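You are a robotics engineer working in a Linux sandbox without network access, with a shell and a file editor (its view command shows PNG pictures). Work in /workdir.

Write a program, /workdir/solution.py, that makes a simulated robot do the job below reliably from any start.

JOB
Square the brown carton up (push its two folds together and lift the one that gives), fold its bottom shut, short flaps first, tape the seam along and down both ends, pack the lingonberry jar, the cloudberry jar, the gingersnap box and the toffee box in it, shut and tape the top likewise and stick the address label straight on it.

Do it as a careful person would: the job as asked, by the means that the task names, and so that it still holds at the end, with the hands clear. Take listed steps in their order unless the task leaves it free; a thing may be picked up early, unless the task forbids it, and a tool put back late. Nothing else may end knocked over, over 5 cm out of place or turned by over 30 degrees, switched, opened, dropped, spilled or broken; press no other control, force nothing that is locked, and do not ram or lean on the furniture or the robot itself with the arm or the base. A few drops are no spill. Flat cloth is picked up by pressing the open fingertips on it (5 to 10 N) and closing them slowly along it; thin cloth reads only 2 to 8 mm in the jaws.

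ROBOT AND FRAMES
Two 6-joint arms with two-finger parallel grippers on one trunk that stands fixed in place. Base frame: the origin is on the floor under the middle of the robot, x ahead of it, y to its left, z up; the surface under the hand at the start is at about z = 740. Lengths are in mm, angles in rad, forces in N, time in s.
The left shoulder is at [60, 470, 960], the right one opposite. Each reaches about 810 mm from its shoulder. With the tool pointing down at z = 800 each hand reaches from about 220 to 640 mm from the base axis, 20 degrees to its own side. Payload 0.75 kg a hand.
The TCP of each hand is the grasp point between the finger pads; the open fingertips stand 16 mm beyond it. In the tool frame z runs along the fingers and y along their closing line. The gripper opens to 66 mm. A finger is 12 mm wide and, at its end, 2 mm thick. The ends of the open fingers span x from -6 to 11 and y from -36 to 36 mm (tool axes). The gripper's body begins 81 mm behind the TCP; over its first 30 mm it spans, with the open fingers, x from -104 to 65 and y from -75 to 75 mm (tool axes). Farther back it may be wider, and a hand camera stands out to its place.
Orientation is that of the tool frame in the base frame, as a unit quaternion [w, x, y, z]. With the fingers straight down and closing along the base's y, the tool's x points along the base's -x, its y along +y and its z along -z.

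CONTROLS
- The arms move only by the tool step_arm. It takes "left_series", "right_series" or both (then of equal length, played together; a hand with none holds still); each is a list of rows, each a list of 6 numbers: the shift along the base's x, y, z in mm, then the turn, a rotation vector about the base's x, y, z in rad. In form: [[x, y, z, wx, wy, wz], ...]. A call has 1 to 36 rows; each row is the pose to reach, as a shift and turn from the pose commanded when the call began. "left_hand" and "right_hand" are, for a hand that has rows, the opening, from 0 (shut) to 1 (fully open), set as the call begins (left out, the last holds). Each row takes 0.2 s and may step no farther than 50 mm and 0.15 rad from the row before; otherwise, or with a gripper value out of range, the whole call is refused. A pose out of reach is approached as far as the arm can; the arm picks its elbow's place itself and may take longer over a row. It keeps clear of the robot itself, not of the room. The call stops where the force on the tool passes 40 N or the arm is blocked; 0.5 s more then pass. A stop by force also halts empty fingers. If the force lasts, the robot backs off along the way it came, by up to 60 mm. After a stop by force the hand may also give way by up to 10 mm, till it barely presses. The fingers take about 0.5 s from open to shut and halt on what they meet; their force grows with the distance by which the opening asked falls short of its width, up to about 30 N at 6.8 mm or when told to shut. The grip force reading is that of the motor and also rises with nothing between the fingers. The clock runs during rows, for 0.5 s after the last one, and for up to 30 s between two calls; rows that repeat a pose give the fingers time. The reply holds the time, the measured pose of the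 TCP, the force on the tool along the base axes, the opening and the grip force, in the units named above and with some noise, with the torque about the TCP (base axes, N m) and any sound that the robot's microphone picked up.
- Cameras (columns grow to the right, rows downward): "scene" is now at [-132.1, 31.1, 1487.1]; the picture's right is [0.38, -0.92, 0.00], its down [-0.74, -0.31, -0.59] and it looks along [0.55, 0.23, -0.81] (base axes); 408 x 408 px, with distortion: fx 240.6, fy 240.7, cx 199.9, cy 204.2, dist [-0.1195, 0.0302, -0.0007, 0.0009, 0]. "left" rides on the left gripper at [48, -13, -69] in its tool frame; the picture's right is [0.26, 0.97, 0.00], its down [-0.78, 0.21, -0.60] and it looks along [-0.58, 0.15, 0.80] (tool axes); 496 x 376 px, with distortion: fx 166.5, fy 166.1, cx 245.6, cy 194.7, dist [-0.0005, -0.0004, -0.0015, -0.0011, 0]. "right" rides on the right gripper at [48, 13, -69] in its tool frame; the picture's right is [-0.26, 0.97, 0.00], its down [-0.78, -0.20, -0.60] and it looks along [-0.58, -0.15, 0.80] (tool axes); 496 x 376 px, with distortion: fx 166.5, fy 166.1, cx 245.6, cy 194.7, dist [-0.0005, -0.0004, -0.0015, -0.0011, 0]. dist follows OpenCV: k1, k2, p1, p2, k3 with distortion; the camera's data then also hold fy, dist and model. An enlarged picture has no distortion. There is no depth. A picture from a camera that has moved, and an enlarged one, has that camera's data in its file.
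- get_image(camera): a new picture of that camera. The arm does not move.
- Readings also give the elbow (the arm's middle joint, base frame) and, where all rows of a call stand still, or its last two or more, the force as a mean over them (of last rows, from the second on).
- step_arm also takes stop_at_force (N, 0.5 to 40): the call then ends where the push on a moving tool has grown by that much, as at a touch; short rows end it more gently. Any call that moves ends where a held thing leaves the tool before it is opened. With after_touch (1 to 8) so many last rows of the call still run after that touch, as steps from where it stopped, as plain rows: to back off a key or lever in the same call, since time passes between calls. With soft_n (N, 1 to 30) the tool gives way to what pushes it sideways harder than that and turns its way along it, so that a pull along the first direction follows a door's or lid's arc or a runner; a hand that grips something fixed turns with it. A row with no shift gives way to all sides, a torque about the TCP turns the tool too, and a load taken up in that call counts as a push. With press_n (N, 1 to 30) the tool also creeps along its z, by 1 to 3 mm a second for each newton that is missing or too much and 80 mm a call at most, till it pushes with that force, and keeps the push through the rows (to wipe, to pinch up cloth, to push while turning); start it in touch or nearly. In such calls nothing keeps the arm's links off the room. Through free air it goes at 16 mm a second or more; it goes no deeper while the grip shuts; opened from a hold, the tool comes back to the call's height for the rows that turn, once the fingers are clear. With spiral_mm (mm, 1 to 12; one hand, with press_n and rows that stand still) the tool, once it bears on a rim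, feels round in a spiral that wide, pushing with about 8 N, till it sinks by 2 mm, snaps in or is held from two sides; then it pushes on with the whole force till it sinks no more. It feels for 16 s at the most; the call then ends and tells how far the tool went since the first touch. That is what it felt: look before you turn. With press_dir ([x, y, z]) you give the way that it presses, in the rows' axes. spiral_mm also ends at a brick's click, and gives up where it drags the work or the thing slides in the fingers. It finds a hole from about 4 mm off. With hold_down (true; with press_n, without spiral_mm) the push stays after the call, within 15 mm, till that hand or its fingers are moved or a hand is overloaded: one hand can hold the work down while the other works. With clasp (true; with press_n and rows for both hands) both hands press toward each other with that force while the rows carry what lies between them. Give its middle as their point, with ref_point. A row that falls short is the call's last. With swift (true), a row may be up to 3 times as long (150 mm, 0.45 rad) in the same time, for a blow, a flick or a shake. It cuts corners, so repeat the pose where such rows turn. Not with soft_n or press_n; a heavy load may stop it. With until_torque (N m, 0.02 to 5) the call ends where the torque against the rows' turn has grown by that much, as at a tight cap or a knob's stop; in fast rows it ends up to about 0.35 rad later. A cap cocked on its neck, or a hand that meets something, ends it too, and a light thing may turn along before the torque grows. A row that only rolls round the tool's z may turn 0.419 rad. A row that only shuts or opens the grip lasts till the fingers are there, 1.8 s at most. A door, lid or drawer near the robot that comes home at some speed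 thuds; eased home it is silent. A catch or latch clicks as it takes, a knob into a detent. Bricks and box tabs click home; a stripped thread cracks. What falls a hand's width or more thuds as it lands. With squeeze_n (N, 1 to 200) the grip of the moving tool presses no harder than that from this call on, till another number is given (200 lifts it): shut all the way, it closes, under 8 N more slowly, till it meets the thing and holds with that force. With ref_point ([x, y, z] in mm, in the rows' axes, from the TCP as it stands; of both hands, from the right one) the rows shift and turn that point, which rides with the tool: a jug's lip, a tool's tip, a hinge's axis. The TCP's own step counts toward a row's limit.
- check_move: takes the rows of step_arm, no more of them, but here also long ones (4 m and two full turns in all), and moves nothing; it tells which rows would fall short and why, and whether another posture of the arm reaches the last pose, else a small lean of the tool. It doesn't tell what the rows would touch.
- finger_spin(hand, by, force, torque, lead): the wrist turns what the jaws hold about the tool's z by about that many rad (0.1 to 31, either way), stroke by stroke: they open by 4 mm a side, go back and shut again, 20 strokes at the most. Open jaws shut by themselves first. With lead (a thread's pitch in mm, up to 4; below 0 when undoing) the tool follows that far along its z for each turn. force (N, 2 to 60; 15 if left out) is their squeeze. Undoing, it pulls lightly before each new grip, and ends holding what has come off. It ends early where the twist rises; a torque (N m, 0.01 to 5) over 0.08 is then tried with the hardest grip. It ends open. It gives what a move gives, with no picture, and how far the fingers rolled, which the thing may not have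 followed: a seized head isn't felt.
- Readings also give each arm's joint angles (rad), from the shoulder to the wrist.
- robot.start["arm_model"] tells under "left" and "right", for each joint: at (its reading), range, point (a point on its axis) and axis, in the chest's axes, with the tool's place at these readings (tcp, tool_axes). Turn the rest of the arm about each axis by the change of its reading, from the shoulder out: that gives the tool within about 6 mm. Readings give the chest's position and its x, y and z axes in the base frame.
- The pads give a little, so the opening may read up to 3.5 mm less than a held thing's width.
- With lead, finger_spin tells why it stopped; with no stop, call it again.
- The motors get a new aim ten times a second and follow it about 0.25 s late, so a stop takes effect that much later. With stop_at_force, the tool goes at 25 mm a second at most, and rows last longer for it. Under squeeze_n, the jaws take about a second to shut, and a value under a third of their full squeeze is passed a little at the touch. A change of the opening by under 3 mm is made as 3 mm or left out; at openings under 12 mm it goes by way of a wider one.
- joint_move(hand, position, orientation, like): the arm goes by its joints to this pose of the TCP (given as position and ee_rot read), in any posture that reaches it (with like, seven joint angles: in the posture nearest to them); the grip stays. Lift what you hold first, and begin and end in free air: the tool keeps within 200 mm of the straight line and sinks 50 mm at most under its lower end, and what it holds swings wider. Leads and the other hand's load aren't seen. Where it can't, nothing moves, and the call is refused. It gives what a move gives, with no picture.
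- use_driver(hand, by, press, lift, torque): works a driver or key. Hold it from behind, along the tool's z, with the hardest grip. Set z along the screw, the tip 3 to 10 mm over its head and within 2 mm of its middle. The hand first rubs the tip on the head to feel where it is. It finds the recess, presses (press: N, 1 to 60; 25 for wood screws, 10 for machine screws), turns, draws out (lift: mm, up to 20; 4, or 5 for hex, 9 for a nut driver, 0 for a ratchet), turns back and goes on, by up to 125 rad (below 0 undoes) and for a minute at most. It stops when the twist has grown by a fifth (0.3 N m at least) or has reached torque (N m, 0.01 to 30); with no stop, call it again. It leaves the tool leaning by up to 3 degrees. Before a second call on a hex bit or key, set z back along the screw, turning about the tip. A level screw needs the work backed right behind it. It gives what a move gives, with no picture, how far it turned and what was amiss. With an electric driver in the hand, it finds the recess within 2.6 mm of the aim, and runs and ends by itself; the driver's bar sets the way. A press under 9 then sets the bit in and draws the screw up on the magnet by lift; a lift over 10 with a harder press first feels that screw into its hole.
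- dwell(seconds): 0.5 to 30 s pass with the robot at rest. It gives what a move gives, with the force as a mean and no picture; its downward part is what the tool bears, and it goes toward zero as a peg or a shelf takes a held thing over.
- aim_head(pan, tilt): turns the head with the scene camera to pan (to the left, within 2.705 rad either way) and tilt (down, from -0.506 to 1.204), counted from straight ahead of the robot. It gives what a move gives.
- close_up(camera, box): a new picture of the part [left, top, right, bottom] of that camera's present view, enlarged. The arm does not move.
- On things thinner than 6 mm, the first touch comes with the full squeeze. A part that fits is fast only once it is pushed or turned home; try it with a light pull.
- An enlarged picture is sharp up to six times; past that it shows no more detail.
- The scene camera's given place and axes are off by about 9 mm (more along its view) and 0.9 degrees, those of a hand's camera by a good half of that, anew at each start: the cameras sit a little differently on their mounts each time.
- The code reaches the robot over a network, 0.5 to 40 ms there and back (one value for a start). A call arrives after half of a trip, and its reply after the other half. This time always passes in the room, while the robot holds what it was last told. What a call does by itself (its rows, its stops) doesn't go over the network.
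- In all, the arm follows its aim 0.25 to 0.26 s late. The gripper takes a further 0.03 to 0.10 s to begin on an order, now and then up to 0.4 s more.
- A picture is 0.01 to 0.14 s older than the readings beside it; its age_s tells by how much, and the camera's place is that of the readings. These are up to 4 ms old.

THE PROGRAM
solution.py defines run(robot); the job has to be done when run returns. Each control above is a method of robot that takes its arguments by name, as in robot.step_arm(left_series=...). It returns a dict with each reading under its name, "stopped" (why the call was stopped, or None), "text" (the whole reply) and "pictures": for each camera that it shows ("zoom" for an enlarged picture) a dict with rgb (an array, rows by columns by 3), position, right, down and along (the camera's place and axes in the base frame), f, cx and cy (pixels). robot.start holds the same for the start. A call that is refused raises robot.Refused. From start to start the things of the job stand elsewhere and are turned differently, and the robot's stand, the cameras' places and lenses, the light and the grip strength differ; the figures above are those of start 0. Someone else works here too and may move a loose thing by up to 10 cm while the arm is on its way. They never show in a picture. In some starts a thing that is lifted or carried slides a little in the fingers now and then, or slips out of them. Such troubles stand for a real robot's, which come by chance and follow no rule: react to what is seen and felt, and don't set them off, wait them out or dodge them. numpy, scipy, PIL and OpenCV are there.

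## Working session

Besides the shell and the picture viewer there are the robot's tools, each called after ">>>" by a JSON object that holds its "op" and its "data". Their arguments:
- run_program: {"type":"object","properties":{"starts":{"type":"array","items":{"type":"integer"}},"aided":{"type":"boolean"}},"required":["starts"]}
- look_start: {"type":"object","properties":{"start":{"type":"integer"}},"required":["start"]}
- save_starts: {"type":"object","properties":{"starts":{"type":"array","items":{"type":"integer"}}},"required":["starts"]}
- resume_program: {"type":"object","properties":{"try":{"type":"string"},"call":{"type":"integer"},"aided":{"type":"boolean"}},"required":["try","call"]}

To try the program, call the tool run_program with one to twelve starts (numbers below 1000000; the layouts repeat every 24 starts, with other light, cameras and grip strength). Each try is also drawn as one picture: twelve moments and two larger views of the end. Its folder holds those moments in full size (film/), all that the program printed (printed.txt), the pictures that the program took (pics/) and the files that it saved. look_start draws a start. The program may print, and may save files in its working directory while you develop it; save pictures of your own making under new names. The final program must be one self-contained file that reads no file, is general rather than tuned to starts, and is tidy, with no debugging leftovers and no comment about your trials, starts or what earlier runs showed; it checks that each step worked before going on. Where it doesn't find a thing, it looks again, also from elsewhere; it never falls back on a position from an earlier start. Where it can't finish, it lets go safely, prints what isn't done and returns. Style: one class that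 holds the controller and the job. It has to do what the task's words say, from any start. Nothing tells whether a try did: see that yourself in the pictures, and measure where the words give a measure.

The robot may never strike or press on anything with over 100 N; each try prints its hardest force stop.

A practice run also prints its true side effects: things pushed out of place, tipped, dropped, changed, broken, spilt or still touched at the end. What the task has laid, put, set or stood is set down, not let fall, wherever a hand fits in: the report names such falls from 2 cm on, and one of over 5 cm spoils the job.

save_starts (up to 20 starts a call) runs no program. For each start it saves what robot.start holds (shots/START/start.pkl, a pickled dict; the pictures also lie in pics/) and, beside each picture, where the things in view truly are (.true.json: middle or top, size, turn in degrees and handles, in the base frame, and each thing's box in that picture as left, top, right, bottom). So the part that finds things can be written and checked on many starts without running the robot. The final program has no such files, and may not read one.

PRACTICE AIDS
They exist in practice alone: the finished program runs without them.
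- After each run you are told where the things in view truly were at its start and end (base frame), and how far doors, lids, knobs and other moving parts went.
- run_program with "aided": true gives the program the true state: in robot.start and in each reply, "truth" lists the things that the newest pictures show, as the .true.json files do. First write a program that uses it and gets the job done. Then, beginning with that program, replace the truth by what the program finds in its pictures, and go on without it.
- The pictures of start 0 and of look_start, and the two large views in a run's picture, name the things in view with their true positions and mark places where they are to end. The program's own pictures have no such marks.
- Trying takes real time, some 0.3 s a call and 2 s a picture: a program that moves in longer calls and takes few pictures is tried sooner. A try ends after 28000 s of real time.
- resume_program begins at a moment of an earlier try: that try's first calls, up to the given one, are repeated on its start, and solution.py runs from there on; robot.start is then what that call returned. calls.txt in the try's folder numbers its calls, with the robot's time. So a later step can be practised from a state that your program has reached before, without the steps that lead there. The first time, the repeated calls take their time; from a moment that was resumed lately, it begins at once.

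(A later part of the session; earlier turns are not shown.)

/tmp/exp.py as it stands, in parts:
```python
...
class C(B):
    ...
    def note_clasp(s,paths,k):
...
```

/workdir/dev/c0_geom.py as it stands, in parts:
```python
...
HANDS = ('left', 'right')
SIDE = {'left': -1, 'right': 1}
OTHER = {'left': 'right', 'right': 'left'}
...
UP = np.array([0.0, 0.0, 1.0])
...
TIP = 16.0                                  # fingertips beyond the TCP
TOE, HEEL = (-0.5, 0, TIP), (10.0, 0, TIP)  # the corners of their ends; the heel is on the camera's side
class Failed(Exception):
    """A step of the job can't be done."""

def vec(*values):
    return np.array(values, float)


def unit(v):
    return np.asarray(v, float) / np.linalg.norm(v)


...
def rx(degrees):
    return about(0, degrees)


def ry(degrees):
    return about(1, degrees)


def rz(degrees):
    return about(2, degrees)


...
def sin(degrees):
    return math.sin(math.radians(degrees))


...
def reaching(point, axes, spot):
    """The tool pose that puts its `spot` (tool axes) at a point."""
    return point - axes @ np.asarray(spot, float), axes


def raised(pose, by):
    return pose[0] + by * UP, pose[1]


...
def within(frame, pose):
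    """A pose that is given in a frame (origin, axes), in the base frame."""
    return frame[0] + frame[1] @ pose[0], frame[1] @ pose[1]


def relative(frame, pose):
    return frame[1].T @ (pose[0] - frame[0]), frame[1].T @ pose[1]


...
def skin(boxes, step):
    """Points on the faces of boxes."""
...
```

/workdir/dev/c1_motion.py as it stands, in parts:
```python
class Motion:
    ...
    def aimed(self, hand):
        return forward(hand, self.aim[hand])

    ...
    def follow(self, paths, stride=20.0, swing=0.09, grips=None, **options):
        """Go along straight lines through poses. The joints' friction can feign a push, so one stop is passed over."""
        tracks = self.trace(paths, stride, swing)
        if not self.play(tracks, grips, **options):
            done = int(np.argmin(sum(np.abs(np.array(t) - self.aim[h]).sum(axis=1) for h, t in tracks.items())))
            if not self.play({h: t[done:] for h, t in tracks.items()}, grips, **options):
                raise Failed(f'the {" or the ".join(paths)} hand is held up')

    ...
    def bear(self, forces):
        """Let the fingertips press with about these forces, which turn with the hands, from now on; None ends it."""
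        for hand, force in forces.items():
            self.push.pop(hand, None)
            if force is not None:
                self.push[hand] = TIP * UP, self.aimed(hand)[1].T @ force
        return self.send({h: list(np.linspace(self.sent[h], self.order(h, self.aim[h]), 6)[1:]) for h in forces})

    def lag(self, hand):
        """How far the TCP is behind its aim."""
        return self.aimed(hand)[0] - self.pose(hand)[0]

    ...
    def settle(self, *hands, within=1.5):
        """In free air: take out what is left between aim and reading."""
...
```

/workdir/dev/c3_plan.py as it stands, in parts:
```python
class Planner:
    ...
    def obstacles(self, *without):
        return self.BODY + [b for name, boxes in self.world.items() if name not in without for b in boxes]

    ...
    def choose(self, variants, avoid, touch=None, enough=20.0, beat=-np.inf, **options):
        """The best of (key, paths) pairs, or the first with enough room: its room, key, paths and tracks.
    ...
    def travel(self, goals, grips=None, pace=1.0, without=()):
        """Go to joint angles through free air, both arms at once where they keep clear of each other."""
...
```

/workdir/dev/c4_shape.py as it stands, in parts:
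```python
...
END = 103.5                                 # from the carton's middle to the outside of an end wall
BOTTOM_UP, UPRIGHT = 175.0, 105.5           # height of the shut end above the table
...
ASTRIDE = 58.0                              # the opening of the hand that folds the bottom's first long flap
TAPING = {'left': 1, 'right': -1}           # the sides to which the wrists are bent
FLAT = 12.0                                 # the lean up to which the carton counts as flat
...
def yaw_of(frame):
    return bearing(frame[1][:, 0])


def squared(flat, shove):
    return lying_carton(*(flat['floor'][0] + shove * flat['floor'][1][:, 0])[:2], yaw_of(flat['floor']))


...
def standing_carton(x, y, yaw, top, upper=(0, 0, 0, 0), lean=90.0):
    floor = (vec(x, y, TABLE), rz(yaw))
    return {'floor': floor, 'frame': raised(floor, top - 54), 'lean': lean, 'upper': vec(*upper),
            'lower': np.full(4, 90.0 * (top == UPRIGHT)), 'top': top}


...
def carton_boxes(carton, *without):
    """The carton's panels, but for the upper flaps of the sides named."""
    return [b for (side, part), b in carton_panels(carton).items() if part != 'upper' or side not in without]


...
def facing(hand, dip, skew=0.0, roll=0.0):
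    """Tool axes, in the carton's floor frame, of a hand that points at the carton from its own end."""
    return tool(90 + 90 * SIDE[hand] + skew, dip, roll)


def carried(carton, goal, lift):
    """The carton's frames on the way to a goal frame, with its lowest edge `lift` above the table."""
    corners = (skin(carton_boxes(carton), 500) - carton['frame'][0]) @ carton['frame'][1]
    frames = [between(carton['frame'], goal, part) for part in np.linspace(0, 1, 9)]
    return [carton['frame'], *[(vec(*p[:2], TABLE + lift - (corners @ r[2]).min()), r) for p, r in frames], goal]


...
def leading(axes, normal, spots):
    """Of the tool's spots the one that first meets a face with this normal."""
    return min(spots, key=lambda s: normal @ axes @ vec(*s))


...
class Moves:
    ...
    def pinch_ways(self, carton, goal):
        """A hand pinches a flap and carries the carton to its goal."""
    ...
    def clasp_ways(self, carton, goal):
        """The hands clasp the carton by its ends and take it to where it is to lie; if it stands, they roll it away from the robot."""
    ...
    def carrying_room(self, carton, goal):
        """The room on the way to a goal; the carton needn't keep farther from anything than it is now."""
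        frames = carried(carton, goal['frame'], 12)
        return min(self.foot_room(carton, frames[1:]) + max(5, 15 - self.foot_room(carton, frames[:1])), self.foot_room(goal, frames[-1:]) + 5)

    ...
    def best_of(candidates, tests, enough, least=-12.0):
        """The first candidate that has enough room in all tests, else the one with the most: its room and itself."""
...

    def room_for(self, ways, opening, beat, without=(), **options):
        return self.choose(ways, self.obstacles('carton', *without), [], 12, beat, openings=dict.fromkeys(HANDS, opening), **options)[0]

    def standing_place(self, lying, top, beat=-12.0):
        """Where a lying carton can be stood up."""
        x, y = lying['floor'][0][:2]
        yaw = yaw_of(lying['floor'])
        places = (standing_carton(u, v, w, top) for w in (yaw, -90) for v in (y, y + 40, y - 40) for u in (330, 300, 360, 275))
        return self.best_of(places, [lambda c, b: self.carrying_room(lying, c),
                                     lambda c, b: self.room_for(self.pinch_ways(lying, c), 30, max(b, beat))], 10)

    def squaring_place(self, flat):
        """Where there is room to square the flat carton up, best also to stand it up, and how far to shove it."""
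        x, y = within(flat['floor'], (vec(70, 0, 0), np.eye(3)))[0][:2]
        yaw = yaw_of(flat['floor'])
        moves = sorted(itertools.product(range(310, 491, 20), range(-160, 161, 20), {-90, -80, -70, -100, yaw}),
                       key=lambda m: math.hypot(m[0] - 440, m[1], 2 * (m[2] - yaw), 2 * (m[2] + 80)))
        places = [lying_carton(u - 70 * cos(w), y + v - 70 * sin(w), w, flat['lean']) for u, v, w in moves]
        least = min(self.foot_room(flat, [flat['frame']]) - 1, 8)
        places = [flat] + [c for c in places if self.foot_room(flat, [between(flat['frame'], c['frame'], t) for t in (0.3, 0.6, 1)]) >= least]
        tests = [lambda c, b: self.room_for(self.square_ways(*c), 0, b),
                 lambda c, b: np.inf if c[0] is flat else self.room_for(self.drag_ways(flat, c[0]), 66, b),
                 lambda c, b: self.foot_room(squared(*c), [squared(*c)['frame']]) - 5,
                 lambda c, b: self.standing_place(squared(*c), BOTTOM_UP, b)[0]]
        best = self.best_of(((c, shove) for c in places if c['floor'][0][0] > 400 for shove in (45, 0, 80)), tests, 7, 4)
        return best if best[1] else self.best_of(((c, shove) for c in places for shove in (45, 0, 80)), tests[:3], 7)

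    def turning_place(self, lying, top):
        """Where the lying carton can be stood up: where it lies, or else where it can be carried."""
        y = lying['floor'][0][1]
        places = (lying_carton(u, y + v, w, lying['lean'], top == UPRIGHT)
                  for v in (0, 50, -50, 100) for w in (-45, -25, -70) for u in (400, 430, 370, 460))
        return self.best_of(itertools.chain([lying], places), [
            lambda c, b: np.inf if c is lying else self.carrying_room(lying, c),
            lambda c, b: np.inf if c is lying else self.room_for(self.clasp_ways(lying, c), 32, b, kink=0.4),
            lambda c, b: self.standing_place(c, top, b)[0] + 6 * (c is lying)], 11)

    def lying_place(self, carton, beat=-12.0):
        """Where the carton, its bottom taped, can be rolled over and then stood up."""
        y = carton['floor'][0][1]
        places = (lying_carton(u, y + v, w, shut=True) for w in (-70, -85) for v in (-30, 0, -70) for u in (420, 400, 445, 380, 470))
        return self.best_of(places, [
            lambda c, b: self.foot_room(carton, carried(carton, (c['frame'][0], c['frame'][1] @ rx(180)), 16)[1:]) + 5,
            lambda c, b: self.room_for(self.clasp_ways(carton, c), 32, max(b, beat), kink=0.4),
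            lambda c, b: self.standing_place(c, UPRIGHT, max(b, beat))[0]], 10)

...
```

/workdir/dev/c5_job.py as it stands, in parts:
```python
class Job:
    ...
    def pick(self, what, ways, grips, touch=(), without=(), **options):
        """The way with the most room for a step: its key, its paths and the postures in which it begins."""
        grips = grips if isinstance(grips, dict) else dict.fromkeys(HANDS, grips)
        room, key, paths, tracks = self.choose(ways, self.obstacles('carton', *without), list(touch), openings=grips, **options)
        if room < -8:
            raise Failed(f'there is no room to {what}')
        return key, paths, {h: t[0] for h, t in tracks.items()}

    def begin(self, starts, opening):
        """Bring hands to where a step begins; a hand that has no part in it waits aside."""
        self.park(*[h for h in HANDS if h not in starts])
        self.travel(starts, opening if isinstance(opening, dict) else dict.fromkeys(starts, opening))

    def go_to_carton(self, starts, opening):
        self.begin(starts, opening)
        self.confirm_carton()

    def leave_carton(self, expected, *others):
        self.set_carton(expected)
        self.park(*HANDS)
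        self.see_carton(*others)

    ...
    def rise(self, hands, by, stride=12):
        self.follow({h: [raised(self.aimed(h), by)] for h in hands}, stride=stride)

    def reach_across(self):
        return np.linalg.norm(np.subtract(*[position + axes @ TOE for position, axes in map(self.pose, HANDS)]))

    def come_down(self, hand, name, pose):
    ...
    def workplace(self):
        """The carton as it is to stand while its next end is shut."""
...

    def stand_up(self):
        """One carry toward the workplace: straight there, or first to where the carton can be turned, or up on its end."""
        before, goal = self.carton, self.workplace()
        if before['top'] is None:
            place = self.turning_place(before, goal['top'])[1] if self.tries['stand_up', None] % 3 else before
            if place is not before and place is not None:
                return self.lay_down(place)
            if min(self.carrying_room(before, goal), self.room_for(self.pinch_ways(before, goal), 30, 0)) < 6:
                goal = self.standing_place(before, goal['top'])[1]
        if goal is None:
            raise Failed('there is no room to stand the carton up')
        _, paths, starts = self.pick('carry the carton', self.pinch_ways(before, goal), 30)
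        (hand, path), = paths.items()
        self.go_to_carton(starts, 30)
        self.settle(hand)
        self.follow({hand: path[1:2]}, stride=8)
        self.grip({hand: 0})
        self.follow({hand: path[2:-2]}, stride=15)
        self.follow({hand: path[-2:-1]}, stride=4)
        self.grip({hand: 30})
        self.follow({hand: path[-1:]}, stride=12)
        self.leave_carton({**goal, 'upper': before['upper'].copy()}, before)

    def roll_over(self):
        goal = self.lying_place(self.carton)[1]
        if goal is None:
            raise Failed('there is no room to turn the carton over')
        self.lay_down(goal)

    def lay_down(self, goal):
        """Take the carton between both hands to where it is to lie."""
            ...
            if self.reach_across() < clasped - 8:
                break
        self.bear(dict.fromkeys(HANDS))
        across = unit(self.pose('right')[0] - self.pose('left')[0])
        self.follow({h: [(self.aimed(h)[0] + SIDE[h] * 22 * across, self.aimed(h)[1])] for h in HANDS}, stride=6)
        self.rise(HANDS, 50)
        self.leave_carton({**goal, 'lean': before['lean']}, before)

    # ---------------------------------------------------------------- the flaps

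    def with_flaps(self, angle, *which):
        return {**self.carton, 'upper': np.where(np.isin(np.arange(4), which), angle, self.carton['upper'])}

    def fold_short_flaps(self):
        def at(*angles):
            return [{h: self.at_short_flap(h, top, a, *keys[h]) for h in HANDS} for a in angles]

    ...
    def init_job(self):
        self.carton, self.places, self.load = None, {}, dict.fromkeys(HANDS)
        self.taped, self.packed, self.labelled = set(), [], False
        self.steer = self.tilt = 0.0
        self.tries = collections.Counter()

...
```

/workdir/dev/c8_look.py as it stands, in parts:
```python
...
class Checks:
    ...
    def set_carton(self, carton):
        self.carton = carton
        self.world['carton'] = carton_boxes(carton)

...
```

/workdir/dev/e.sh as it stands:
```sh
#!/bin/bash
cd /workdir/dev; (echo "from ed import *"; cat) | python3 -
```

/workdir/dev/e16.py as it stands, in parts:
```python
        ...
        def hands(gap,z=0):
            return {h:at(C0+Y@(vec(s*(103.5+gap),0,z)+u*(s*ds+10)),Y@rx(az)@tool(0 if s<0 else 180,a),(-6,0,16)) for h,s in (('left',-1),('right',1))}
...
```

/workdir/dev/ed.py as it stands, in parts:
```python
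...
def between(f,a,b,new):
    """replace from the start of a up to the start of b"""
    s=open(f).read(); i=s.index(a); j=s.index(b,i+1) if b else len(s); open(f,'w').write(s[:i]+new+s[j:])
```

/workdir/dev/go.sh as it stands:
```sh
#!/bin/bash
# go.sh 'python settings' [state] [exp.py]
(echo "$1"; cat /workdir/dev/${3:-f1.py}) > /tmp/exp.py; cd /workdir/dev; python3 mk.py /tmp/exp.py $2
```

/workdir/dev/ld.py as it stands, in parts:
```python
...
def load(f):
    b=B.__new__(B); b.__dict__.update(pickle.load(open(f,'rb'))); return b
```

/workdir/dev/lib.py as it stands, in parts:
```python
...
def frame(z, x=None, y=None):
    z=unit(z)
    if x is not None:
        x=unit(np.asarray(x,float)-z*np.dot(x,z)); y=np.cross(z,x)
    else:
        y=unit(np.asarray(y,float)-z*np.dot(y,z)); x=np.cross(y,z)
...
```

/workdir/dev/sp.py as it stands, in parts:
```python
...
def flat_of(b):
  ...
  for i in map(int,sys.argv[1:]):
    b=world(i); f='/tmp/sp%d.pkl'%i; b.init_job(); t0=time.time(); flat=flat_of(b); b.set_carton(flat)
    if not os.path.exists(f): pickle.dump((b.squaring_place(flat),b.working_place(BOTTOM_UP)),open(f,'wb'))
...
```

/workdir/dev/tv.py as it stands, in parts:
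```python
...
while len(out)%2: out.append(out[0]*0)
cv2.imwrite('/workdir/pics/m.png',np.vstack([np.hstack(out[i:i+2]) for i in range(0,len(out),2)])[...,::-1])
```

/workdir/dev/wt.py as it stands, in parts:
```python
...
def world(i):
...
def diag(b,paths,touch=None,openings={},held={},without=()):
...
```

```bash
cd /workdir/dev; cat f7.py | head -40; ./e.sh <<'EOF'
between('c4_shape.py','    @staticmethod\n    def at_end_wall','    # ------------------------------------------------------------ the variants','''    @staticmethod
    def at_end_wall(hand, frame, gap, roll, tilt):
        """The fingertips at an end wall of the carton in this frame. The right hand rolls with the carton and bears it,
        so it has to stay about level: steep fingertips slip."""
        normal = SIDE[hand] * frame[1][:, 0]
        axes = (frame[1] if hand == 'right' else rz(yaw_of(frame))) @ facing(hand, 0, 0, -SIDE[hand] * roll)
        if hand == 'right' and -axes[2, 0] * sin(tilt) > 0.22:
            tilt = math.degrees(math.asin(-0.22 / axes[2, 0]))
        axes = axes @ ry(tilt)
        return reaching(frame[0] + frame[1] @ vec(0, -24, 16) + (END + gap) * normal, axes, leading(axes, normal, [TOE, HEEL]))

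''')
EOF
cat ed.py; grep -n "variants$" -A1 c4_shape.py
```

```text
class C(B):
    def rep(s,tag):
        keep=s.reading; v=s.look(s.pose('left')[0]/2+s.pose('right')[0]/2,450); s.record('clasp',v); s.reading=keep; T=s.truth
        o=vec(*T['carton']['centre']); pts={k:vec(*T[k]['centre']) for k in s.fresh if 'wall' in k or 'flap' in k}
        if tag=='up':
            R=rz(T['carton']['yaw']); s.p0={k:R.T@(p-o)-vec(0,71.75,0) for k,p in {**pts,'carton':o}.items()}
        pts['carton']=o; ks=[k for k in pts if k in s.p0]; A=np.array([s.p0[k] for k in ks]); Bq=np.array([pts[k] for k in ks])
        R=Rotation.align_vectors(Bq-Bq.mean(0),A-A.mean(0))[0]; t=Bq.mean(0)-R.apply(A.mean(0))
        tip=lambda h,x,y:R.inv().apply(within(s.pose(h),(vec(x,y,16),np.eye(3)))[0]-t).round().astype(int)
        a=unit(s.pose('right')[0]-s.pose('left')[0])
        print(tag,len(ks),'%.0f'%s.reach_across(),R.as_euler('ZYX',degrees=True).round(),tip('left',0,0),tip('right',0,19),tip('right',0,-19),*['%.0f'%(a@keep[h+'_ft_force']) for h in HANDS])
    def clasp_ways(self, carton, goal):
        frames = carried(carton, (goal['frame'][0], goal['frame'][1] @ rx(180)), 16)
        def ways(hand):
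            for key in ((45,33),(50,38),(40,33),(30,33)) if hand == 'right' else [(roll, tilt) for tilt in (48, 56, 40) for roll in (0, 25, -25)]:
                path = [self.at_end_wall(hand, f, True, gap, *key) for f, gap in ((frames[0], 22), *zip(frames[:3], [0] * 11))]
                yield key, [raised(path[0], 40), *path, raised(path[-1], 40)]
        return {h: ways(h) for h in HANDS}
    def lying_place(s,c,b=0): return 0,lying_carton(420,-170,-70,shut=True)
    def note_clasp(s,paths,k):
        if k!=3: return
        ax=s.carton['floor'][1][:,0]; A0={h:s.aimed(h) for h in HANDS}
        A={h:raised(p,30) for h,p in A0.items()}
        s.follow({h:[A[h]] for h in HANDS},stride=8); s.rep('up'); print([s.pose(h)[1][2,2].round(2) for h in HANDS],s.truth['carton']['centre'])
        def spun(h,a):
            p,R=A[h]; c=p+R@vec(0,0,16); T=turn(math.radians(a)*ax); return c+T@(p-c),T@R
        for a in (15,30,45,60,30,0,-10,-20,-30):
            s.follow({'right':[spun('right',-a)]},stride=8,swing=.05); s.rep('%d %.2f'%(a,s.pose('right')[1][2,2]))
            if s.reach_across()<198: raise KeyError('x')
        raise KeyError('x')
def run(robot):
    C(robot).run()
def sub(f,a,b,n=1):
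    s=open(f).read(); assert s.count(a)>=1,(f,a); open(f,'w').write(s.replace(a,b) if n==0 else s.replace(a,b,n))
def between(f,a,b,new):
    """replace from the start of a up to the start of b"""
    s=open(f).read(); i=s.index(a); j=s.index(b,i+1) if b else len(s); open(f,'w').write(s[:i]+new+s[j:])
202:    # ------------------------------------------------------------ the variants
203-
```

```bash
cd /workdir/dev; ./e.sh <<'EOF'
between('c4_shape.py','    def clasp_ways','    @staticmethod\n    def gun_ways','''    def clasp_ways(self, carton, goal):
        """The hands clasp the standing carton by its ends and roll it away from the robot, to where it is to lie."""
        frames = carried(carton, (goal['frame'][0], goal['frame'][1] @ rx(180)), 16)
        keys = {'left': [(roll, tilt) for tilt in (48, 56, 40) for roll in (0, 25, -25)],
                'right': ((90, 33), (90, 24), (90, 42), (70, 33), (-90, -33))}

        def ways(hand):
            for key in keys[hand]:
                path = [self.at_end_wall(hand, f, gap, *key) for f, gap in ((frames[0], 22), *zip(frames, [0] * 11), (frames[-1], 22))]
                yield key, [raised(path[0], 40), *path, raised(path[-1], 40)]
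        return {h: ways(h) for h in HANDS}

''')
EOF
cat > top2.py <<'EOF'
from sp import *
ims=[]
for i in map(int,sys.argv[1:]):
    b=world(i); b.init_job(); flat=flat_of(b); (r,(c,shove)),(wr,w)=pickle.load(open('/tmp/sp%d.pkl'%i,'rb')); sq=squared(c,shove)
    im=np.full((330,440,3),255,np.uint8); px=lambda p:(int((560-p[1])/2.6),int((900-p[0])/2.6))
    def draw(boxes,col):
        for bx in boxes:
            P=skin([bx],900); cv2.polylines(im,[cv2.convexHull(np.array([px(p) for p in P]))],True,col)
    for n,v in b.world.items(): draw(v,(0,0,0))
    draw(b.BODY,(128,128,128)); draw(carton_boxes(flat),(200,200,255)); draw(carton_boxes(sq),(0,0,255)); draw(carton_boxes(w),(0,160,0))
    cv2.putText(im,str(i),(5,20),0,.7,(0,0,0)); ims.append(im)
while len(ims)%3: ims.append(ims[0]*0)
cv2.imwrite('/workdir/pics/m.png',np.vstack([np.hstack(ims[k:k+3]) for k in range(0,len(ims),3)]))
EOF
python3 top2.py 0 3 7 11 13 15 16 17 9
cat > rl.py <<'EOF'
from sp import *
for i in map(int,sys.argv[1:]):
    b=world(i); b.init_job(); t0=time.time(); (r,(c,shove)),(wr,w)=pickle.load(open('/tmp/sp%d.pkl'%i,'rb')); w={**w,'upper':np.full(4,90.)}; b.set_carton(w)
    r,g=b.lying_place(w)
    k=g and b.choose(b.clasp_ways(w,g),b.obstacles('carton'),[],12,openings={'left':0,'right':36},kink=.4)
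    print(i,'work',w['floor'][0][:2],'%.0f'%yaw_of(w['floor']),'lying %.0f'%r,g and (g['floor'][0][:2].round(),round(yaw_of(g['floor'])),round(k[0]),k[1]),'%.0fs'%(time.time()-t0),flush=True)
EOF
python3 rl.py $(seq 0 23)
```

```text
0 work [ 360. -140.] -50 lying 7 (array([ 470., -140.]), -85, 7, {'left': (0, 56), 'right': (70, 33)}) 3s
1 work [ 360. -140.] -50 lying 11 (array([ 470., -140.]), -85, 11, {'left': (0, 56), 'right': (70, 33)}) 2s
2 work [ 360. -140.] -50 lying 9 (array([ 445., -140.]), -70, 9, {'left': (0, 56), 'right': (90, 33)}) 2s
3 work [ 360. -140.] -50 lying 9 (array([ 445., -140.]), -70, 9, {'left': (0, 56), 'right': (90, 33)}) 3s
4 work [ 360. -140.] -50 lying 1 (array([ 470., -140.]), -70, 1, {'left': (0, 56), 'right': (90, 33)}) 3s
5 work [ 360. -140.] -50 lying 13 (array([ 445., -140.]), -85, 13, {'left': (0, 56), 'right': (90, 33)}) 2s
6 work [ 360. -140.] -50 lying 13 (array([ 445., -140.]), -85, 13, {'left': (0, 56), 'right': (90, 33)}) 2s
7 work [ 360. -160.] -42 lying 11 (array([ 445., -160.]), -85, 11, {'left': (0, 56), 'right': (90, 42)}) 5s
8 work [ 360. -140.] -50 lying 13 (array([ 445., -140.]), -85, 13, {'left': (0, 56), 'right': (90, 33)}) 2s
9 work [ 360. -140.] -50 lying 13 (array([ 445., -140.]), -85, 13, {'left': (0, 56), 'right': (90, 33)}) 2s
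10 work [ 360. -160.] -50 lying 12 (array([ 445., -160.]), -85, 12, {'left': (0, 56), 'right': (90, 33)}) 6s
11 work [ 360. -140.] -50 lying 11 (array([ 470., -140.]), -85, 11, {'left': (0, 56), 'right': (70, 33)}) 2s
12 work [ 360. -140.] -50 lying 1 (array([ 445., -170.]), -70, 3, {'left': (0, 56), 'right': (90, 33)}) 2s
13 work [ 360. -180.] -42 lying 8 (array([ 420., -180.]), -85, 8, {'left': (0, 48), 'right': (90, 42)}) 5s
14 work [ 360. -140.] -50 lying 3 (array([ 445., -170.]), -70, 3, {'left': (0, 56), 'right': (90, 33)}) 2s
15 work [ 360. -140.] -50 lying 13 (array([ 445., -140.]), -85, 13, {'left': (0, 56), 'right': (90, 33)}) 2s
16 work [ 360. -180.] -42 lying 8 (array([ 420., -180.]), -85, 8, {'left': (0, 48), 'right': (90, 42)}) 6s
17 work [ 360. -140.] -50 lying 13 (array([ 445., -140.]), -85, 13, {'left': (0, 56), 'right': (90, 33)}) 5s
18 work [ 360. -140.] -50 lying 4 (array([ 420., -140.]), -85, 4, {'left': (0, 56), 'right': (70, 33)}) 6s
19 work [ 360. -140.] -50 lying 11 (array([ 470., -140.]), -85, 11, {'left': (0, 56), 'right': (70, 33)}) 3s
20 work [ 360. -140.] -50 lying 13 (array([ 445., -140.]), -85, 13, {'left': (0, 56), 'right': (90, 33)}) 2s
21 work [ 360. -140.] -50 lying 13 (array([ 445., -140.]), -85, 13, {'left': (0, 56), 'right': (90, 33)}) 2s
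22 work [ 360. -140.] -50 lying 13 (array([ 445., -140.]), -85, 13, {'left': (0, 56), 'right': (90, 33)}) 3s
23 work [ 360. -140.] -50 lying -1 (array([ 400., -170.]), -85, 4, {'left': (0, 56), 'right': (70, 33)}) 7s
```

View /workdir/pics/m.png

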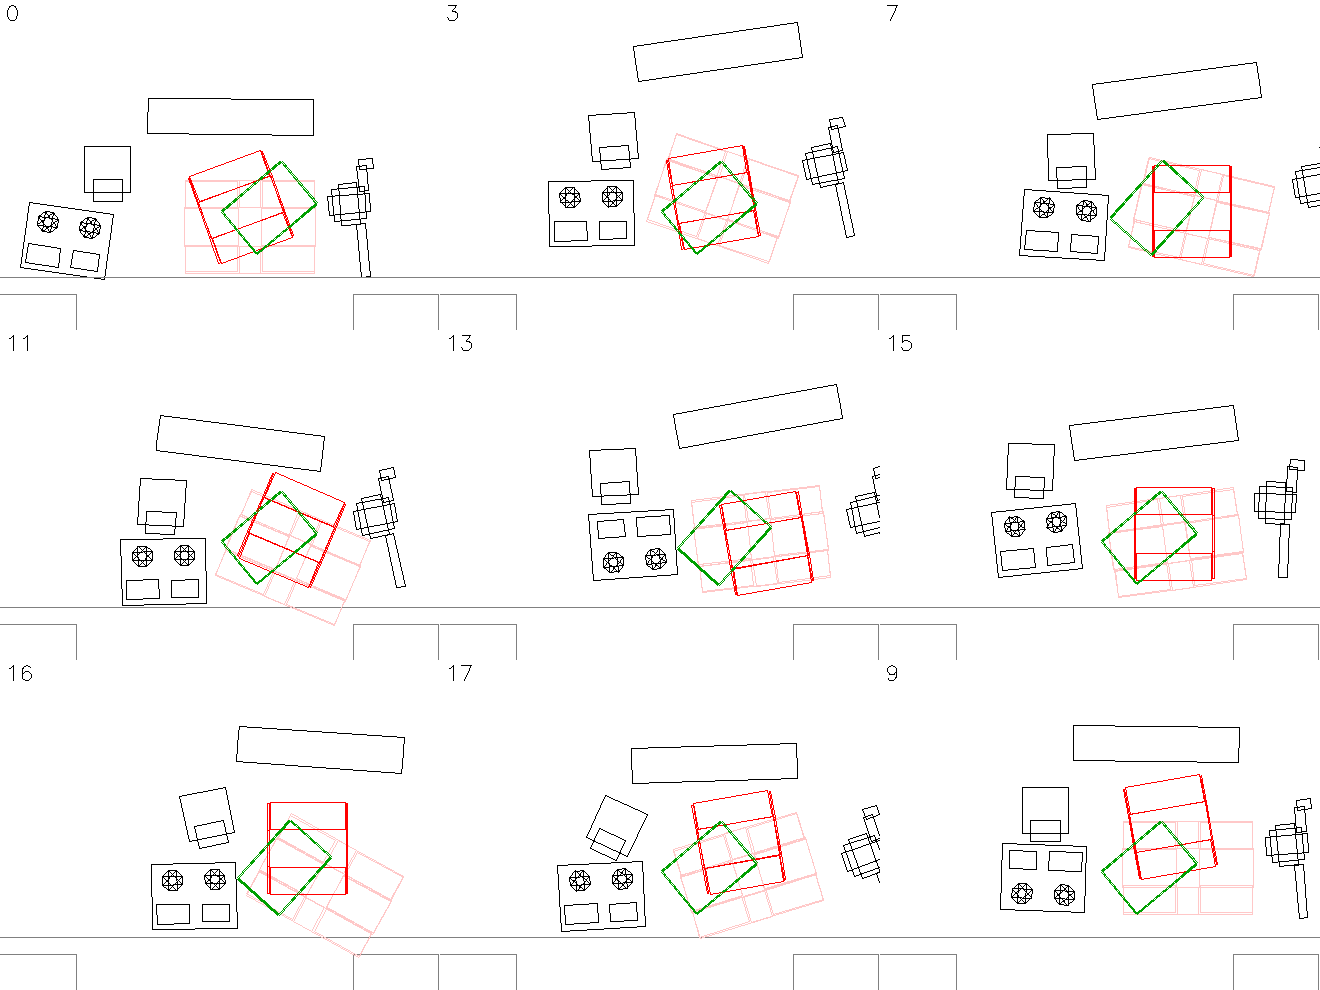

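```bash
cd /workdir/dev; ./e.sh <<'EOF'
between('c4_shape.py','    @staticmethod\n    def at_end_wall','    # ------------------------------------------------------------ the variants','''    @staticmethod
    def at_end_wall(hand, frame, gap, roll, tilt):
        """The fingertips at an end wall, for a frame that lies midway between the hands and rolls with the carton.
        The right hand rolls along and bears the carton, so it has to stay about level: steep fingertips slip."""
        normal = SIDE[hand] * frame[1][:, 0]
        axes = (frame[1] if hand == 'right' else rz(yaw_of(frame))) @ facing(hand, 0, 0, -SIDE[hand] * roll)
        if hand == 'right' and -axes[2, 0] * sin(tilt) > 0.22:
            tilt = math.degrees(math.asin(-0.22 / axes[2, 0]))
        axes = axes @ ry(tilt)
        return reaching(frame[0] + (END + gap) * normal, axes, leading(axes, normal, [TOE, HEEL]))

''')
between('c4_shape.py','    def clasp_ways','    @staticmethod\n    def gun_ways','''    def clasp_ways(self, carton, goal):
        """The hands clasp the carton by its ends and roll it a quarter turn away from the robot, to its goal."""
        lying = carton['top'] is None
        middle = relative(carton['frame'], (carton['frame'][0] + carton['floor'][1] @ vec(0, -16 if lying else -24, 28 if lying else 16), carton['floor'][1]))
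        frames = [within(f, middle) for f in carried(carton, (goal['frame'][0], goal['frame'][1] @ rx(180 * (not lying))), 16)]
        keys = {'left': [(roll, tilt) for tilt in (48, 56, 40) for roll in (0, 25, -25)],
                'right': ((90, 33), (90, 24), (90, 42), (70, 33), (55, 33))}

        def ways(hand):
            for key in keys[hand]:
                path = [self.at_end_wall(hand, f, gap, *key) for f, gap in ((frames[0], 22), *zip(frames, [0] * 11), (frames[-1], 22))]
                yield key, [raised(path[0], 40), *path, raised(path[-1], 40)]
        return {h: ways(h) for h in HANDS}

''')
EOF
cat > cs.py <<'EOF'
from sp import *
for i in map(int,sys.argv[1:]):
    b=world(i); b.init_job(); t0=time.time(); (r,(c,shove)),(wr,w)=pickle.load(open('/tmp/sp%d.pkl'%i,'rb')); sq=squared(c,shove); b.set_carton(sq)
    x,y=sq['floor'][0][:2]; yaw=yaw_of(sq['floor']); op={'left':0,'right':50}
    places=[standing_carton(u,y+v,a,BOTTOM_UP) for a in (yaw,-80,-65) for v in (0,-40,40) for u in (x,400,430,370)]
    r,g=b.best_of(places,[lambda c,be:b.carrying_room(sq,c),lambda c,be:b.choose(b.clasp_ways(sq,c),b.obstacles('carton'),[],12,be,openings=op,kink=.4)[0]],10,-40)
    k=g and b.choose(b.clasp_ways(sq,g),b.obstacles('carton'),[],12,openings=op,kink=.4)
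    print(i,sq['floor'][0][:2].round(),round(yaw),'stand %.0f'%b.standing_place(sq,BOTTOM_UP)[0],'clasp %.0f'%r,g and (g['floor'][0][:2].round(),round(yaw_of(g['floor'])),k[1]),g and r<6 and diag(b,k[2],[],op,without=('carton',)),flush=True)
EOF
python3 cs.py 0 3 7 11 13 15 16 17 1 2 4 5 | cut -c1-330
```

```text
0 [361. -67.] -70 stand -1 clasp -4 (array([361., -67.]), -70, {'left': (-25, 48), 'right': (55, 33)}) l+ room 69@16/25 q[ 42  18 104  61  42 -59] | r- room 18@24/25 q[  13   42   85 -110  -95   87] gun -4@2 | arms 60@0
3 [ 386. -151.] -80 stand -1 clasp 18 (array([ 386., -151.]), -80, {'left': (-25, 48), 'right': (90, 33)}) False
7 [ 350. -251.] -90 stand -12 clasp 14 (array([ 350., -211.]), -90, {'left': (0, 48), 'right': (70, 33)}) False
11 [ 380. -198.] -113 stand -12 clasp -7 (array([ 380., -198.]), -113, {'left': (25, 40), 'right': (55, 33)}) l+ room 8@20/25 q[  46   54   50   54   48 -106] | r- room 16@0/25 q[  2  18 168 -45 -82 -62] body -7@0 | arms 60@0
13 [ 346. -290.] -80 stand -12 clasp 11 (array([ 346., -250.]), -80, {'left': (-25, 40), 'right': (90, 24)}) False
15 [ 370. -205.] -90 stand -12 clasp 14 (array([ 370., -205.]), -90, {'left': (0, 48), 'right': (70, 33)}) False
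16 [ 410. -240.] -90 stand -12 clasp 10 (array([ 370., -240.]), -90, {'left': (0, 40), 'right': (90, 33)}) False
17 [ 426. -217.] -80 stand -12 clasp 11 (array([ 426., -177.]), -80, {'left': (-25, 40), 'right': (70, 33)}) False
1 [ 444. -119.] -77 stand 16 clasp 8 (array([ 444., -119.]), -77, {'left': (-25, 48), 'right': (70, 33)}) False
2 [406. -89.] -70 stand 15 clasp 14 (array([406., -89.]), -70, {'left': (-25, 48), 'right': (90, 33)}) False
4 [421. -44.] -70 stand 15 clasp 5 (array([421., -44.]), -70, {'left': (-25, 48), 'right': (90, 33)}) l+ room 57@18/25 q[ 34  25  95  58  49 -62] | r- room 30@22/25 q[  13   52   74 -104  -88   54] gun 5@2 | arms 60@0
5 [ 430. -204.] -90 stand 11 clasp 15 (array([ 400., -204.]), -90, {'left': (0, 40), 'right': (90, 33)}) False
```

```bash
cd /workdir/dev; ./e.sh <<'EOF'
sub('c4_shape.py',"vec(0, -16 if lying else -24, 28 if lying else 16)","vec(0, -16 if lying else -24, 28 if lying else 14)")
sub('c4_shape.py',"TAPING = {","CLASPING = {'left': 0, 'right': 40}          # the openings of the hands that clasp the carton\nTAPING = {")
sub('c4_shape.py',"""    def room_for(self, ways, opening, beat, without=(), **options):
        return self.choose(ways, self.obstacles('carton', *without), [], 12, beat, openings=dict.fromkeys(HANDS, opening), **options)[0]
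""","""    def room_for(self, ways, opening, beat, without=(), **options):
        return self.choose(ways, self.obstacles('carton', *without), [], 12, beat, openings=for_both(opening), **options)[0]

    def rolling_room(self, carton, goal, beat):
        return self.room_for(self.clasp_ways(carton, goal), CLASPING, beat, kink=0.4)
""")
sub('c0_geom.py',"def vec(*values):","def for_both(value):\n    return value if isinstance(value, dict) else dict.fromkeys(HANDS, value)\n\n\ndef vec(*values):")
between('c4_shape.py','    def standing_place','    def squaring_place','''    def standing_place(self, lying, top, beat=-12.0):
        """Where a lying carton can be stood up, and whether that takes both hands."""
        x, y = lying['floor'][0][:2]
        yaw = yaw_of(lying['floor'])
        pinched = ((standing_carton(u, v, w, top), False) for w in (yaw, -90) for v in (y, y + 40, y - 40) for u in (330, 300, 360, 275))
        clasped = ((standing_carton(u, v, w, top), True) for w in (yaw, -80) for v in (y, y + 40) for u in (x, 400, 370))
        return self.best_of(itertools.chain(pinched, clasped), [
            lambda c, b: self.carrying_room(lying, c[0]),
            lambda c, b: self.rolling_room(lying, c[0], max(b, beat)) - 3 if c[1] else self.room_for(self.pinch_ways(lying, c[0]), 30, max(b, beat))], 7)

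''')
between('c4_shape.py','    def turning_place','    def lying_place','')
sub('c4_shape.py',"self.room_for(self.clasp_ways(carton, c), 32, max(b, beat), kink=0.4)","self.rolling_room(carton, c, max(b, beat))")
sub('c4_shape.py',"self.standing_place(c, UPRIGHT, max(b, beat))[0]], 10)","self.standing_place(c, UPRIGHT, max(b, beat))[0] + 3], 10)")
sub('c5_job.py',"""        grips = grips if isinstance(grips, dict) else dict.fromkeys(HANDS, grips)
        room, key, paths, tracks = self.choose(ways, self.obstacles('carton', *without), list(touch), openings=grips, **options)""","""        room, key, paths, tracks = self.choose(ways, self.obstacles('carton', *without), list(touch), openings=for_both(grips), **options)""")
sub('c5_job.py',"self.travel(starts, opening if isinstance(opening, dict) else dict.fromkeys(starts, opening))","self.travel(starts, {h: for_both(opening)[h] for h in starts})")
sub('c5_job.py',"""    def reach_across(self):
        return np.linalg.norm(np.subtract(*[position + axes @ TOE for position, axes in map(self.pose, HANDS)]))
""","""    def across(self):
        \"\"\"From the left fingertips to the right ones.\"\"\"
        return np.subtract(*[position + axes @ TOE for position, axes in map(self.pose, HANDS[::-1])])

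    def reach_across(self):
        return np.linalg.norm(self.across())
""")
between('c5_job.py','    def stand_up','        _, paths, starts = self.pick(\'carry the carton\'','''    def stand_up(self):
        """One carry toward the workplace: straight there, or first up on its end."""
        before, goal = self.carton, self.workplace()
        if before['top'] is None and min(self.carrying_room(before, goal), self.room_for(self.pinch_ways(before, goal), 30, 0)) < 6:
            goal, clasped = self.standing_place(before, goal['top'])[1] or (None, False)
            if goal is None:
                raise Failed('there is no room to stand the carton up')
            if clasped:
                return self.roll(goal)
''')
between('c5_job.py','        self.lay_down(goal)\n\n    def lay_down','    # ---------------------------------------------------------------- the flaps','''        self.roll(goal)

    def roll(self, goal):
        """Take the carton between both hands and roll it a quarter turn, to its goal."""
        before, force = self.carton, 9.0 if self.carton['top'] is None else 11.0
        _, paths, starts = self.pick('clasp the carton', self.clasp_ways(before, goal), CLASPING, kink=0.4)
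        self.go_to_carton(starts, CLASPING)
        self.follow({h: p[1:2] for h, p in paths.items()})
        self.settle(*HANDS)
        self.follow({h: p[2:3] for h, p in paths.items()}, stride=4)
        shift = dict.fromkeys(HANDS, 0.0)
        for k, part in ((2, 0.5), *zip(range(2, 13), [1] * 11)):
            axis, lags = unit(self.across()), {h: self.lag(h) - shift[h] for h in HANDS}
            if k > 2 or part == 1:
                shift = {h: shift[h] + 0.6 * (lags[h] - axis * (axis @ (lags[h] - lags[OTHER[h]])) / 2) for h in HANDS}
            self.push = {h: (TIP * UP, -SIDE[h] * part * force * axis @ p[k][1]) for h, p in paths.items()}
            self.follow({h: [(p[k][0] + shift[h], p[k][1])] for h, p in paths.items()}, stride=8, swing=0.06, rest=2 * (k == 2))
            self.note_clasp(paths, k)
            if self.reach_across() < 2 * END - 16:
                break
        self.bear(dict.fromkeys(HANDS))
        axis = unit(self.across())
        self.follow({h: [(self.aimed(h)[0] + SIDE[h] * 22 * axis, self.aimed(h)[1])] for h in HANDS}, stride=6)
        self.rise(HANDS, 50)
        self.leave_carton({**goal, 'lean': before['lean']}, before)

''')
EOF
sed -n 1,75p c8_look.py; ./go.sh 'MISHAPS=1; CLASP=True; UNTIL="pack"' ../runs/098_start129/at235.pkl; grep -n "sp\[" sp.py
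```

```text
def leaning(carton):
    """What may have become of a carton that was to be squared up."""
    return [changed(carton, lean=lean) for lean in (2, 20, 35, 50, 65, 88)]


def open_flaps(carton):
    """The upper flaps whose angles can be seen."""
    if carton['top'] is None or min(carton['upper']) > 75:
        return ()
    return (0, 2) if carton['upper'][0] > 30 else (0, 2, 1, 3)


class Checks:
    PINCH = GUN_PINCH[0], rx(90)        # the gun can slide and swivel in this plane between the jaws
    GUN_EDGES = np.concatenate([circle(40, 8.5, 24.5, 55, 60), circle(40, 8.5, 26, 37.5, 60), polyline((-153, -26, 15), (-153, -10, 15), step=2),
                                *[polyline((-45, y, 13), (-149, y, 13), step=9) for y in (-29, -7)]])

    # ------------------------------------------------------ looking and checking

    def look(self, point, width):
        return self.prepared(self.corrected('scene', self.zoom(point, width)))

    def look_by(self, hand):
        return self.prepared(self.corrected(hand, self.picture(hand)), hand)

    def views_from_above(self, point):
        """Pictures from the hands: over a point, and then over the rest of the table."""
        spots = sorted(itertools.product((430,), range(-600, 601, 240)), key=lambda s: abs(s[1] - point[1]))
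        for x, y in [(np.clip(point[0], 300, 560), point[1]), *spots]:
            hand = 'left' if y > 0 else 'right'
            with contextlib.suppress(Failed):
                pose = vec(x, y, TABLE + 260), tool(bearing(vec(x, y, 0) - shoulder_of(hand)), 80)
                self.begin({hand: self.posture(hand, pose)}, 66)
                yield self.look_by(hand)

    def set_carton(self, carton):
        self.carton = carton
        self.world['carton'] = carton_boxes(carton)

    def set_grasp(self, grasp):
        self.grasp = grasp
        self.held['right'] = [] if grasp is None else placed(grasp, GUN)

    def see_carton(self, *others):
        """Find the carton, which is about as it is thought to be, or else as in one of the other guesses."""
        guesses, screens, best = [self.carton, *others], self.screens(), (0.37, None)
        for width, reach, swing in ((450, 40, 12), (800, 170, 40), (1300, 400, 90)):
            view, found = self.look(guesses[0]['frame'][0], width), []
            for guess in guesses:
                found.append(self.fit_carton(view, guess, reach, swing, open_flaps(guess), screens))
                if found[-1][0] > 0.5:
                    break
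            score, carton = max(found, key=lambda f: f[0])
            if width > 450 or np.linalg.norm(carton['frame'][0] - guesses[0]['frame'][0]) > 70:
                score, carton = self.fit_carton(self.look(carton['frame'][0], 450), carton, 15, 5, open_flaps(carton), screens)
            self.note_carton(width, score, carton, found)
            best = max(best, (score, carton), key=lambda f: f[0])
            if best[0] > 0.46:
                break
        if best[1] is None:
            raise Failed('the carton is not to be seen')
        self.set_carton(changed(best[1], lean=max(best[1]['lean'], 1.5)))

    def carton_fit(self, view, carton, reach, swing):
        """The score and floor frame of the carton, as far as the arms let it be seen; None if they hide it."""
        edges = carton_edges(carton)
        edges = edges[~hidden(view['position'], edges[:, :3], self.screens() + sheets(carton))]
        if len(edges) < 50:
            return None
        return self.align([(view, (moved(relative(carton['floor'], (np.zeros(3), np.eye(3))), edges), {}))], carton['floor'], reach, swing)

    def confirm_carton(self):
        """With the hands near the carton, check that it still is where it was seen."""
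        view = self.look(self.carton['frame'][0], 520)
11:    print(i,'flat',flat['floor'][0][:2],'%.0f'%yaw_of(flat['floor']),'sq %.0f'%r,sq['floor'][0][:2].round(),'%.0f'%yaw_of(sq['floor']),'shove',shove,'stand %.0f'%sr,sp and sp['floor'][0][:2].round(),'pinch %.0f'%b.room_for(b.pinch_ways(sq,sq),30,-30),'work %.0f'%wr,w['floor'][0][:2],'%.0f'%yaw_of(w['floor']),'%.0fs'%(time.time()-t0),flush=True)
```

>>> {"op": "resume_program", "data": {"try": "098_start129", "call": 235, "aided": true}}

```text
start 129: the program ran to its end; ended at 565 s after 68 calls; force stops 0; side effects: none; picture: runs/107_start129/film.png
truly, at the start (base frame, mm): brown carton middle [360.0, -170.0, 742.0], turned -90.0 degrees; lingonberry jar middle [289.0, 81.0, 781.0], turned 88.0 degrees; brown carton inside top [315.0, -170.0, 813.0], turned -90.0 degrees; cloudberry jar middle [293.0, 191.0, 781.0], turned 88.0 degrees; gingersnap box middle [376.0, 78.0, 768.0], turned 88.0 degrees; toffee box middle [380.0, 188.0, 765.0], turned 88.0 degrees; address label middle [484.0, 130.0, 815.0], turned -90.0 degrees; brown carton left wall middle [360.0, -140.0, 748.0], turned to 2.0 degrees (shut 90.0, open 0.0); brown carton left top flap middle [442.0, -140.0, 748.0], turned to 0.0 degrees (shut 90.0, open 0.0); brown carton front top flap middle [446.0, -170.0, 742.0], turned to 0.0 degrees (shut 90.0, open 0.0); preserve board middle [333.0, 135.0, 744.0], turned 88.0 degrees; brown carton left bottom flap middle [278.0, -140.0, 748.0], turned to 0.0 degrees (shut 90.0, open 0.0); brown carton front bottom flap middle [274.0, -170.0, 742.0], turned to 0.0 degrees (shut 90.0, open 0.0); brown carton back wall middle [360.0, -310.0, 751.0], turned to 178.0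 degrees (shut 90.0, open 0.0); brown carton back top flap middle [446.0, -310.0, 751.0], turned to 0.0 degrees (shut 90.0, open 0.0); label feeder middle [510.0, 130.0, 777.0], turned -90.0 degrees
truly, at the end (base frame, mm): brown carton middle [422.0, -94.0, 792.0], turned -52.0 degrees; lingonberry jar middle [289.0, 81.0, 781.0], turned 88.0 degrees; brown carton inside top [365.0, -139.0, 748.0], turned -52.0 degrees; cloudberry jar middle [293.0, 191.0, 781.0], turned 88.0 degrees; gingersnap box middle [376.0, 78.0, 768.0], turned 88.0 degrees; toffee box middle [380.0, 188.0, 765.0], turned 88.0 degrees; address label middle [484.0, 130.0, 815.0], turned -90.0 degrees; blue tape gun middle [377.0, -508.0, 769.0], turned 5.0 degrees; brown carton right top flap middle [430.0, -221.0, 875.0], turned to -1.4 degrees (shut 90.0, open 0.0); brown carton back top flap middle [286.0, -206.0, 858.0], turned to -64.3 degrees (shut 90.0, open 0.0); brown carton right wall middle [430.0, -220.0, 792.0], turned to 88.3 degrees (shut 90.0, open 0.0); brown carton back wall middle [311.0, -186.0, 792.0], turned to 91.7 degrees (shut 90.0, open 0.0)
truly, parts that move: brown carton left wall turns from 90 (shut) to 0 (open) degrees: 2 at the start, 2 to 88.3 on the way, 88.3 at the end; brown carton left top flap turns from 90 (shut) to 0 (open) degrees: 0 at the start, 0 to 0.2 on the way, 0.2 at the end; brown carton front top flap turns from 90 (shut) to 0 (open) degrees: 0 at the start, -101 to 0.8 on the way, -57.4 at the end; brown carton left bottom flap turns from 90 (shut) to 0 (open) degrees: 0 at the start, 0 to 91.8 on the way, 89.9 at the end; brown carton front bottom flap turns from 90 (shut) to 0 (open) degrees: 0 at the start, 0 to 90.3 on the way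, 90.2 at the end; brown carton back wall turns from 90 (shut) to 0 (open) degrees: 178 at the start, 91.7 to 178 on the way, 91.7 at the end; brown carton back top flap turns from 90 (shut) to 0 (open) degrees: 0 at the start, -112.1 to 0.8 on the way, -64.3 at the end; brown carton right bottom flap turns from 90 (shut) to 0 (open) degrees: 94.2 at the start, 91.4 to 94.2 on the way, 91.4 at the end
EXC KeyError('until') [('run', 2614), ('run', 2632), ('run', 1969), ('do_job', 1946), ('next_step', 2585)]
```

```bash
cd /workdir/dev; cat ../runs/107_start129/log.txt | cut -c1-150
```

```text
== 235 roll_over 452s cpu 0
245    clasp 2 209 [0 1 2] [2 2 1] tilt 90 yaw -49.8 z 862.0
247    clasp 2 208 [ 0  0 -1] [1 1 0] tilt 90 yaw -49.8 z 862.0
249    clasp 3 209 [ 0  1 -4] [1 1 0] tilt 90 yaw -48.8 z 876.0
251    clasp 4 208 [ 0 -2  4] [ 0 -1 -2] tilt 101 yaw -52.8 z 906.0
253    clasp 5 208 [-1  3 -1] [-1 -1 -1] tilt 112 yaw -58.8 z 930.0
255    clasp 6 207 [0 0 2] [-1 -1 -1] tilt 123 yaw -62.8 z 947.0
257    clasp 7 206 [ 0  1 -1] [-1 -1  0] tilt 135 yaw -67.8 z 955.0
259    clasp 8 207 [0 0 0] [-1  1  0] tilt 146 yaw -72.8 z 954.0
261    clasp 9 206 [1 0 0] [1 1 2] tilt 157 yaw -77.8 z 944.0
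263    clasp 10 207 [-1 -1 -2] [-1 -1  1] tilt 169 yaw -81.8 z 925.0
265    clasp 11 207 [ 0  0 -1] [ 0  0 -1] tilt 180 yaw -84.8 z 900.0
267    clasp 12 207 [2 1 2] [1 0 0] tilt 179 yaw -85.8 z 886.0
275 501s carton 450 0.61 [ 422. -170.] -85 lean 92 [ 2. -2.  1. -0.] | err [3. 1.] 1 tilt 180 lean 88 [1. 0. 1. 0.]
== 275 stand_up 501s cpu 2
285 522s carton 450 0.55 [ 332. -170.] -85 lean 92 [ 1. -1. -1.  2.] | err [0. 1.] 1 tilt 90 lean 92 [ 1. -1.  1.  0.]
== 285 stand_up 522s cpu 4
295 541s carton 450 0.57 [ 361. -139.] -50 lean 91 [-0.  0. -1.  0.] | err [2. 2.] 1 tilt 90 lean 92 [ 1. -1. -1.  0.]
== 295 splay 541s cpu 6
303 565s carton 450 0.55 [ 362. -142.] -52 lean 91 [-65.   0. -57.  -0.] | err [1. 2.] 1 tilt 90 lean 92 [-64.  -1. -57.   0.]
== 303 pack 565s cpu 7
EXC KeyError('until') [('run', 2614), ('run', 2632), ('run', 1969), ('do_job', 1946), ('next_step', 2585)]
```

```bash
cd /workdir/dev; sed -i "s/sp and sp\['floor'\]\[0\]\[:2\].round()/sp and (sp[0]['floor'][0][:2].round(),sp[1])/" sp.py; ./go.sh 'MISHAPS=3'; timeout 500 python3 mock.py 7 v | cut -c1-120 | tail -30
```

```text
up 448s cpu 24
== 220 splay 465s cpu 24
== 226 pack 488s cpu 24
== 237 pack 515s cpu 24
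== 248 pack 536s cpu 25
== 259 pack 564s cpu 25
== 270 pack 585s cpu 25
== 281 pack 613s cpu 26
== 292 pack 635s cpu 26
== 303 fold_short_flaps 662s cpu 26
== 311 fold_long_flaps 686s cpu 26
== 322 tape 723s cpu 27
Mishap: the left hand cannot reach [ 393. -144.  894.].
== 376 tape 857s cpu 29
Mishap: the left hand cannot reach [ 393. -144.  894.].
== 430 tape 991s cpu 31
Mishap: the left hand cannot reach [ 393. -144.  894.].
== 484 tape 1125s cpu 34
Mishap: the left hand cannot reach [ 393. -144.  894.].

Traceback (most recent call last):
  File "/workdir/solution.py", line 1951, in do_job
    step()
    ~~~~^^
  File "/workdir/solution.py", line 1759, in tape
    self.hold_down(hold, 10)
    ~~~~~~~~~~~~~~^^^^^^^^^^
  File "/workdir/solution.py", line 1727, in hold_down
    self.travel({'left': self.posture('left', within(self.carton['floor'], self.on_top(top, clear + 20, *hold)))}, {'left': 66})
                         ~~~~~~~~~~~~^^^^^^^^^^^^^^^^^^^^^^^^^^^^^^^^^^^^^^^^^^^^^^^^^^^^^^^^^^^^^^^^^^^^^^^^^^^
  File "/workdir/solution.py", line 852, in posture
    raise Failed(f'the {hand} hand cannot reach {np.round(pose[0])}')
<run_path>.Failed: the left hand cannot reach [ 393. -144.  894.]

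During handling of the above exception, another exception occurred:

Traceback (most recent call last):
  File "/workdir/solution.py", line 2611, in run
    if type(robot).__name__=='Mock': return f(robot)
                                            ~^^^^^^^
  File "/workdir/solution.py", line 2632, in run
    B(robot).run()
    ~~~~~~~~~~~~^^
  File "/workdir/solution.py", line 1969, in run
    self.do_job()
    ~~~~~~~~~~~^^
  File "/workdir/solution.py", line 1955, in do_job
    self.let_everything_go()
    ~~~~~~~~~~~~~~~~~~~~~~^^
  File "/workdir/solution.py", line 2590, in let_everything_go
    if s.mishaps>MISHAPS: raise KeyError('mishaps')
                          ^^^^^^^^^^^^^^^^^^^^^^^^^
KeyError: 'mishaps'
```

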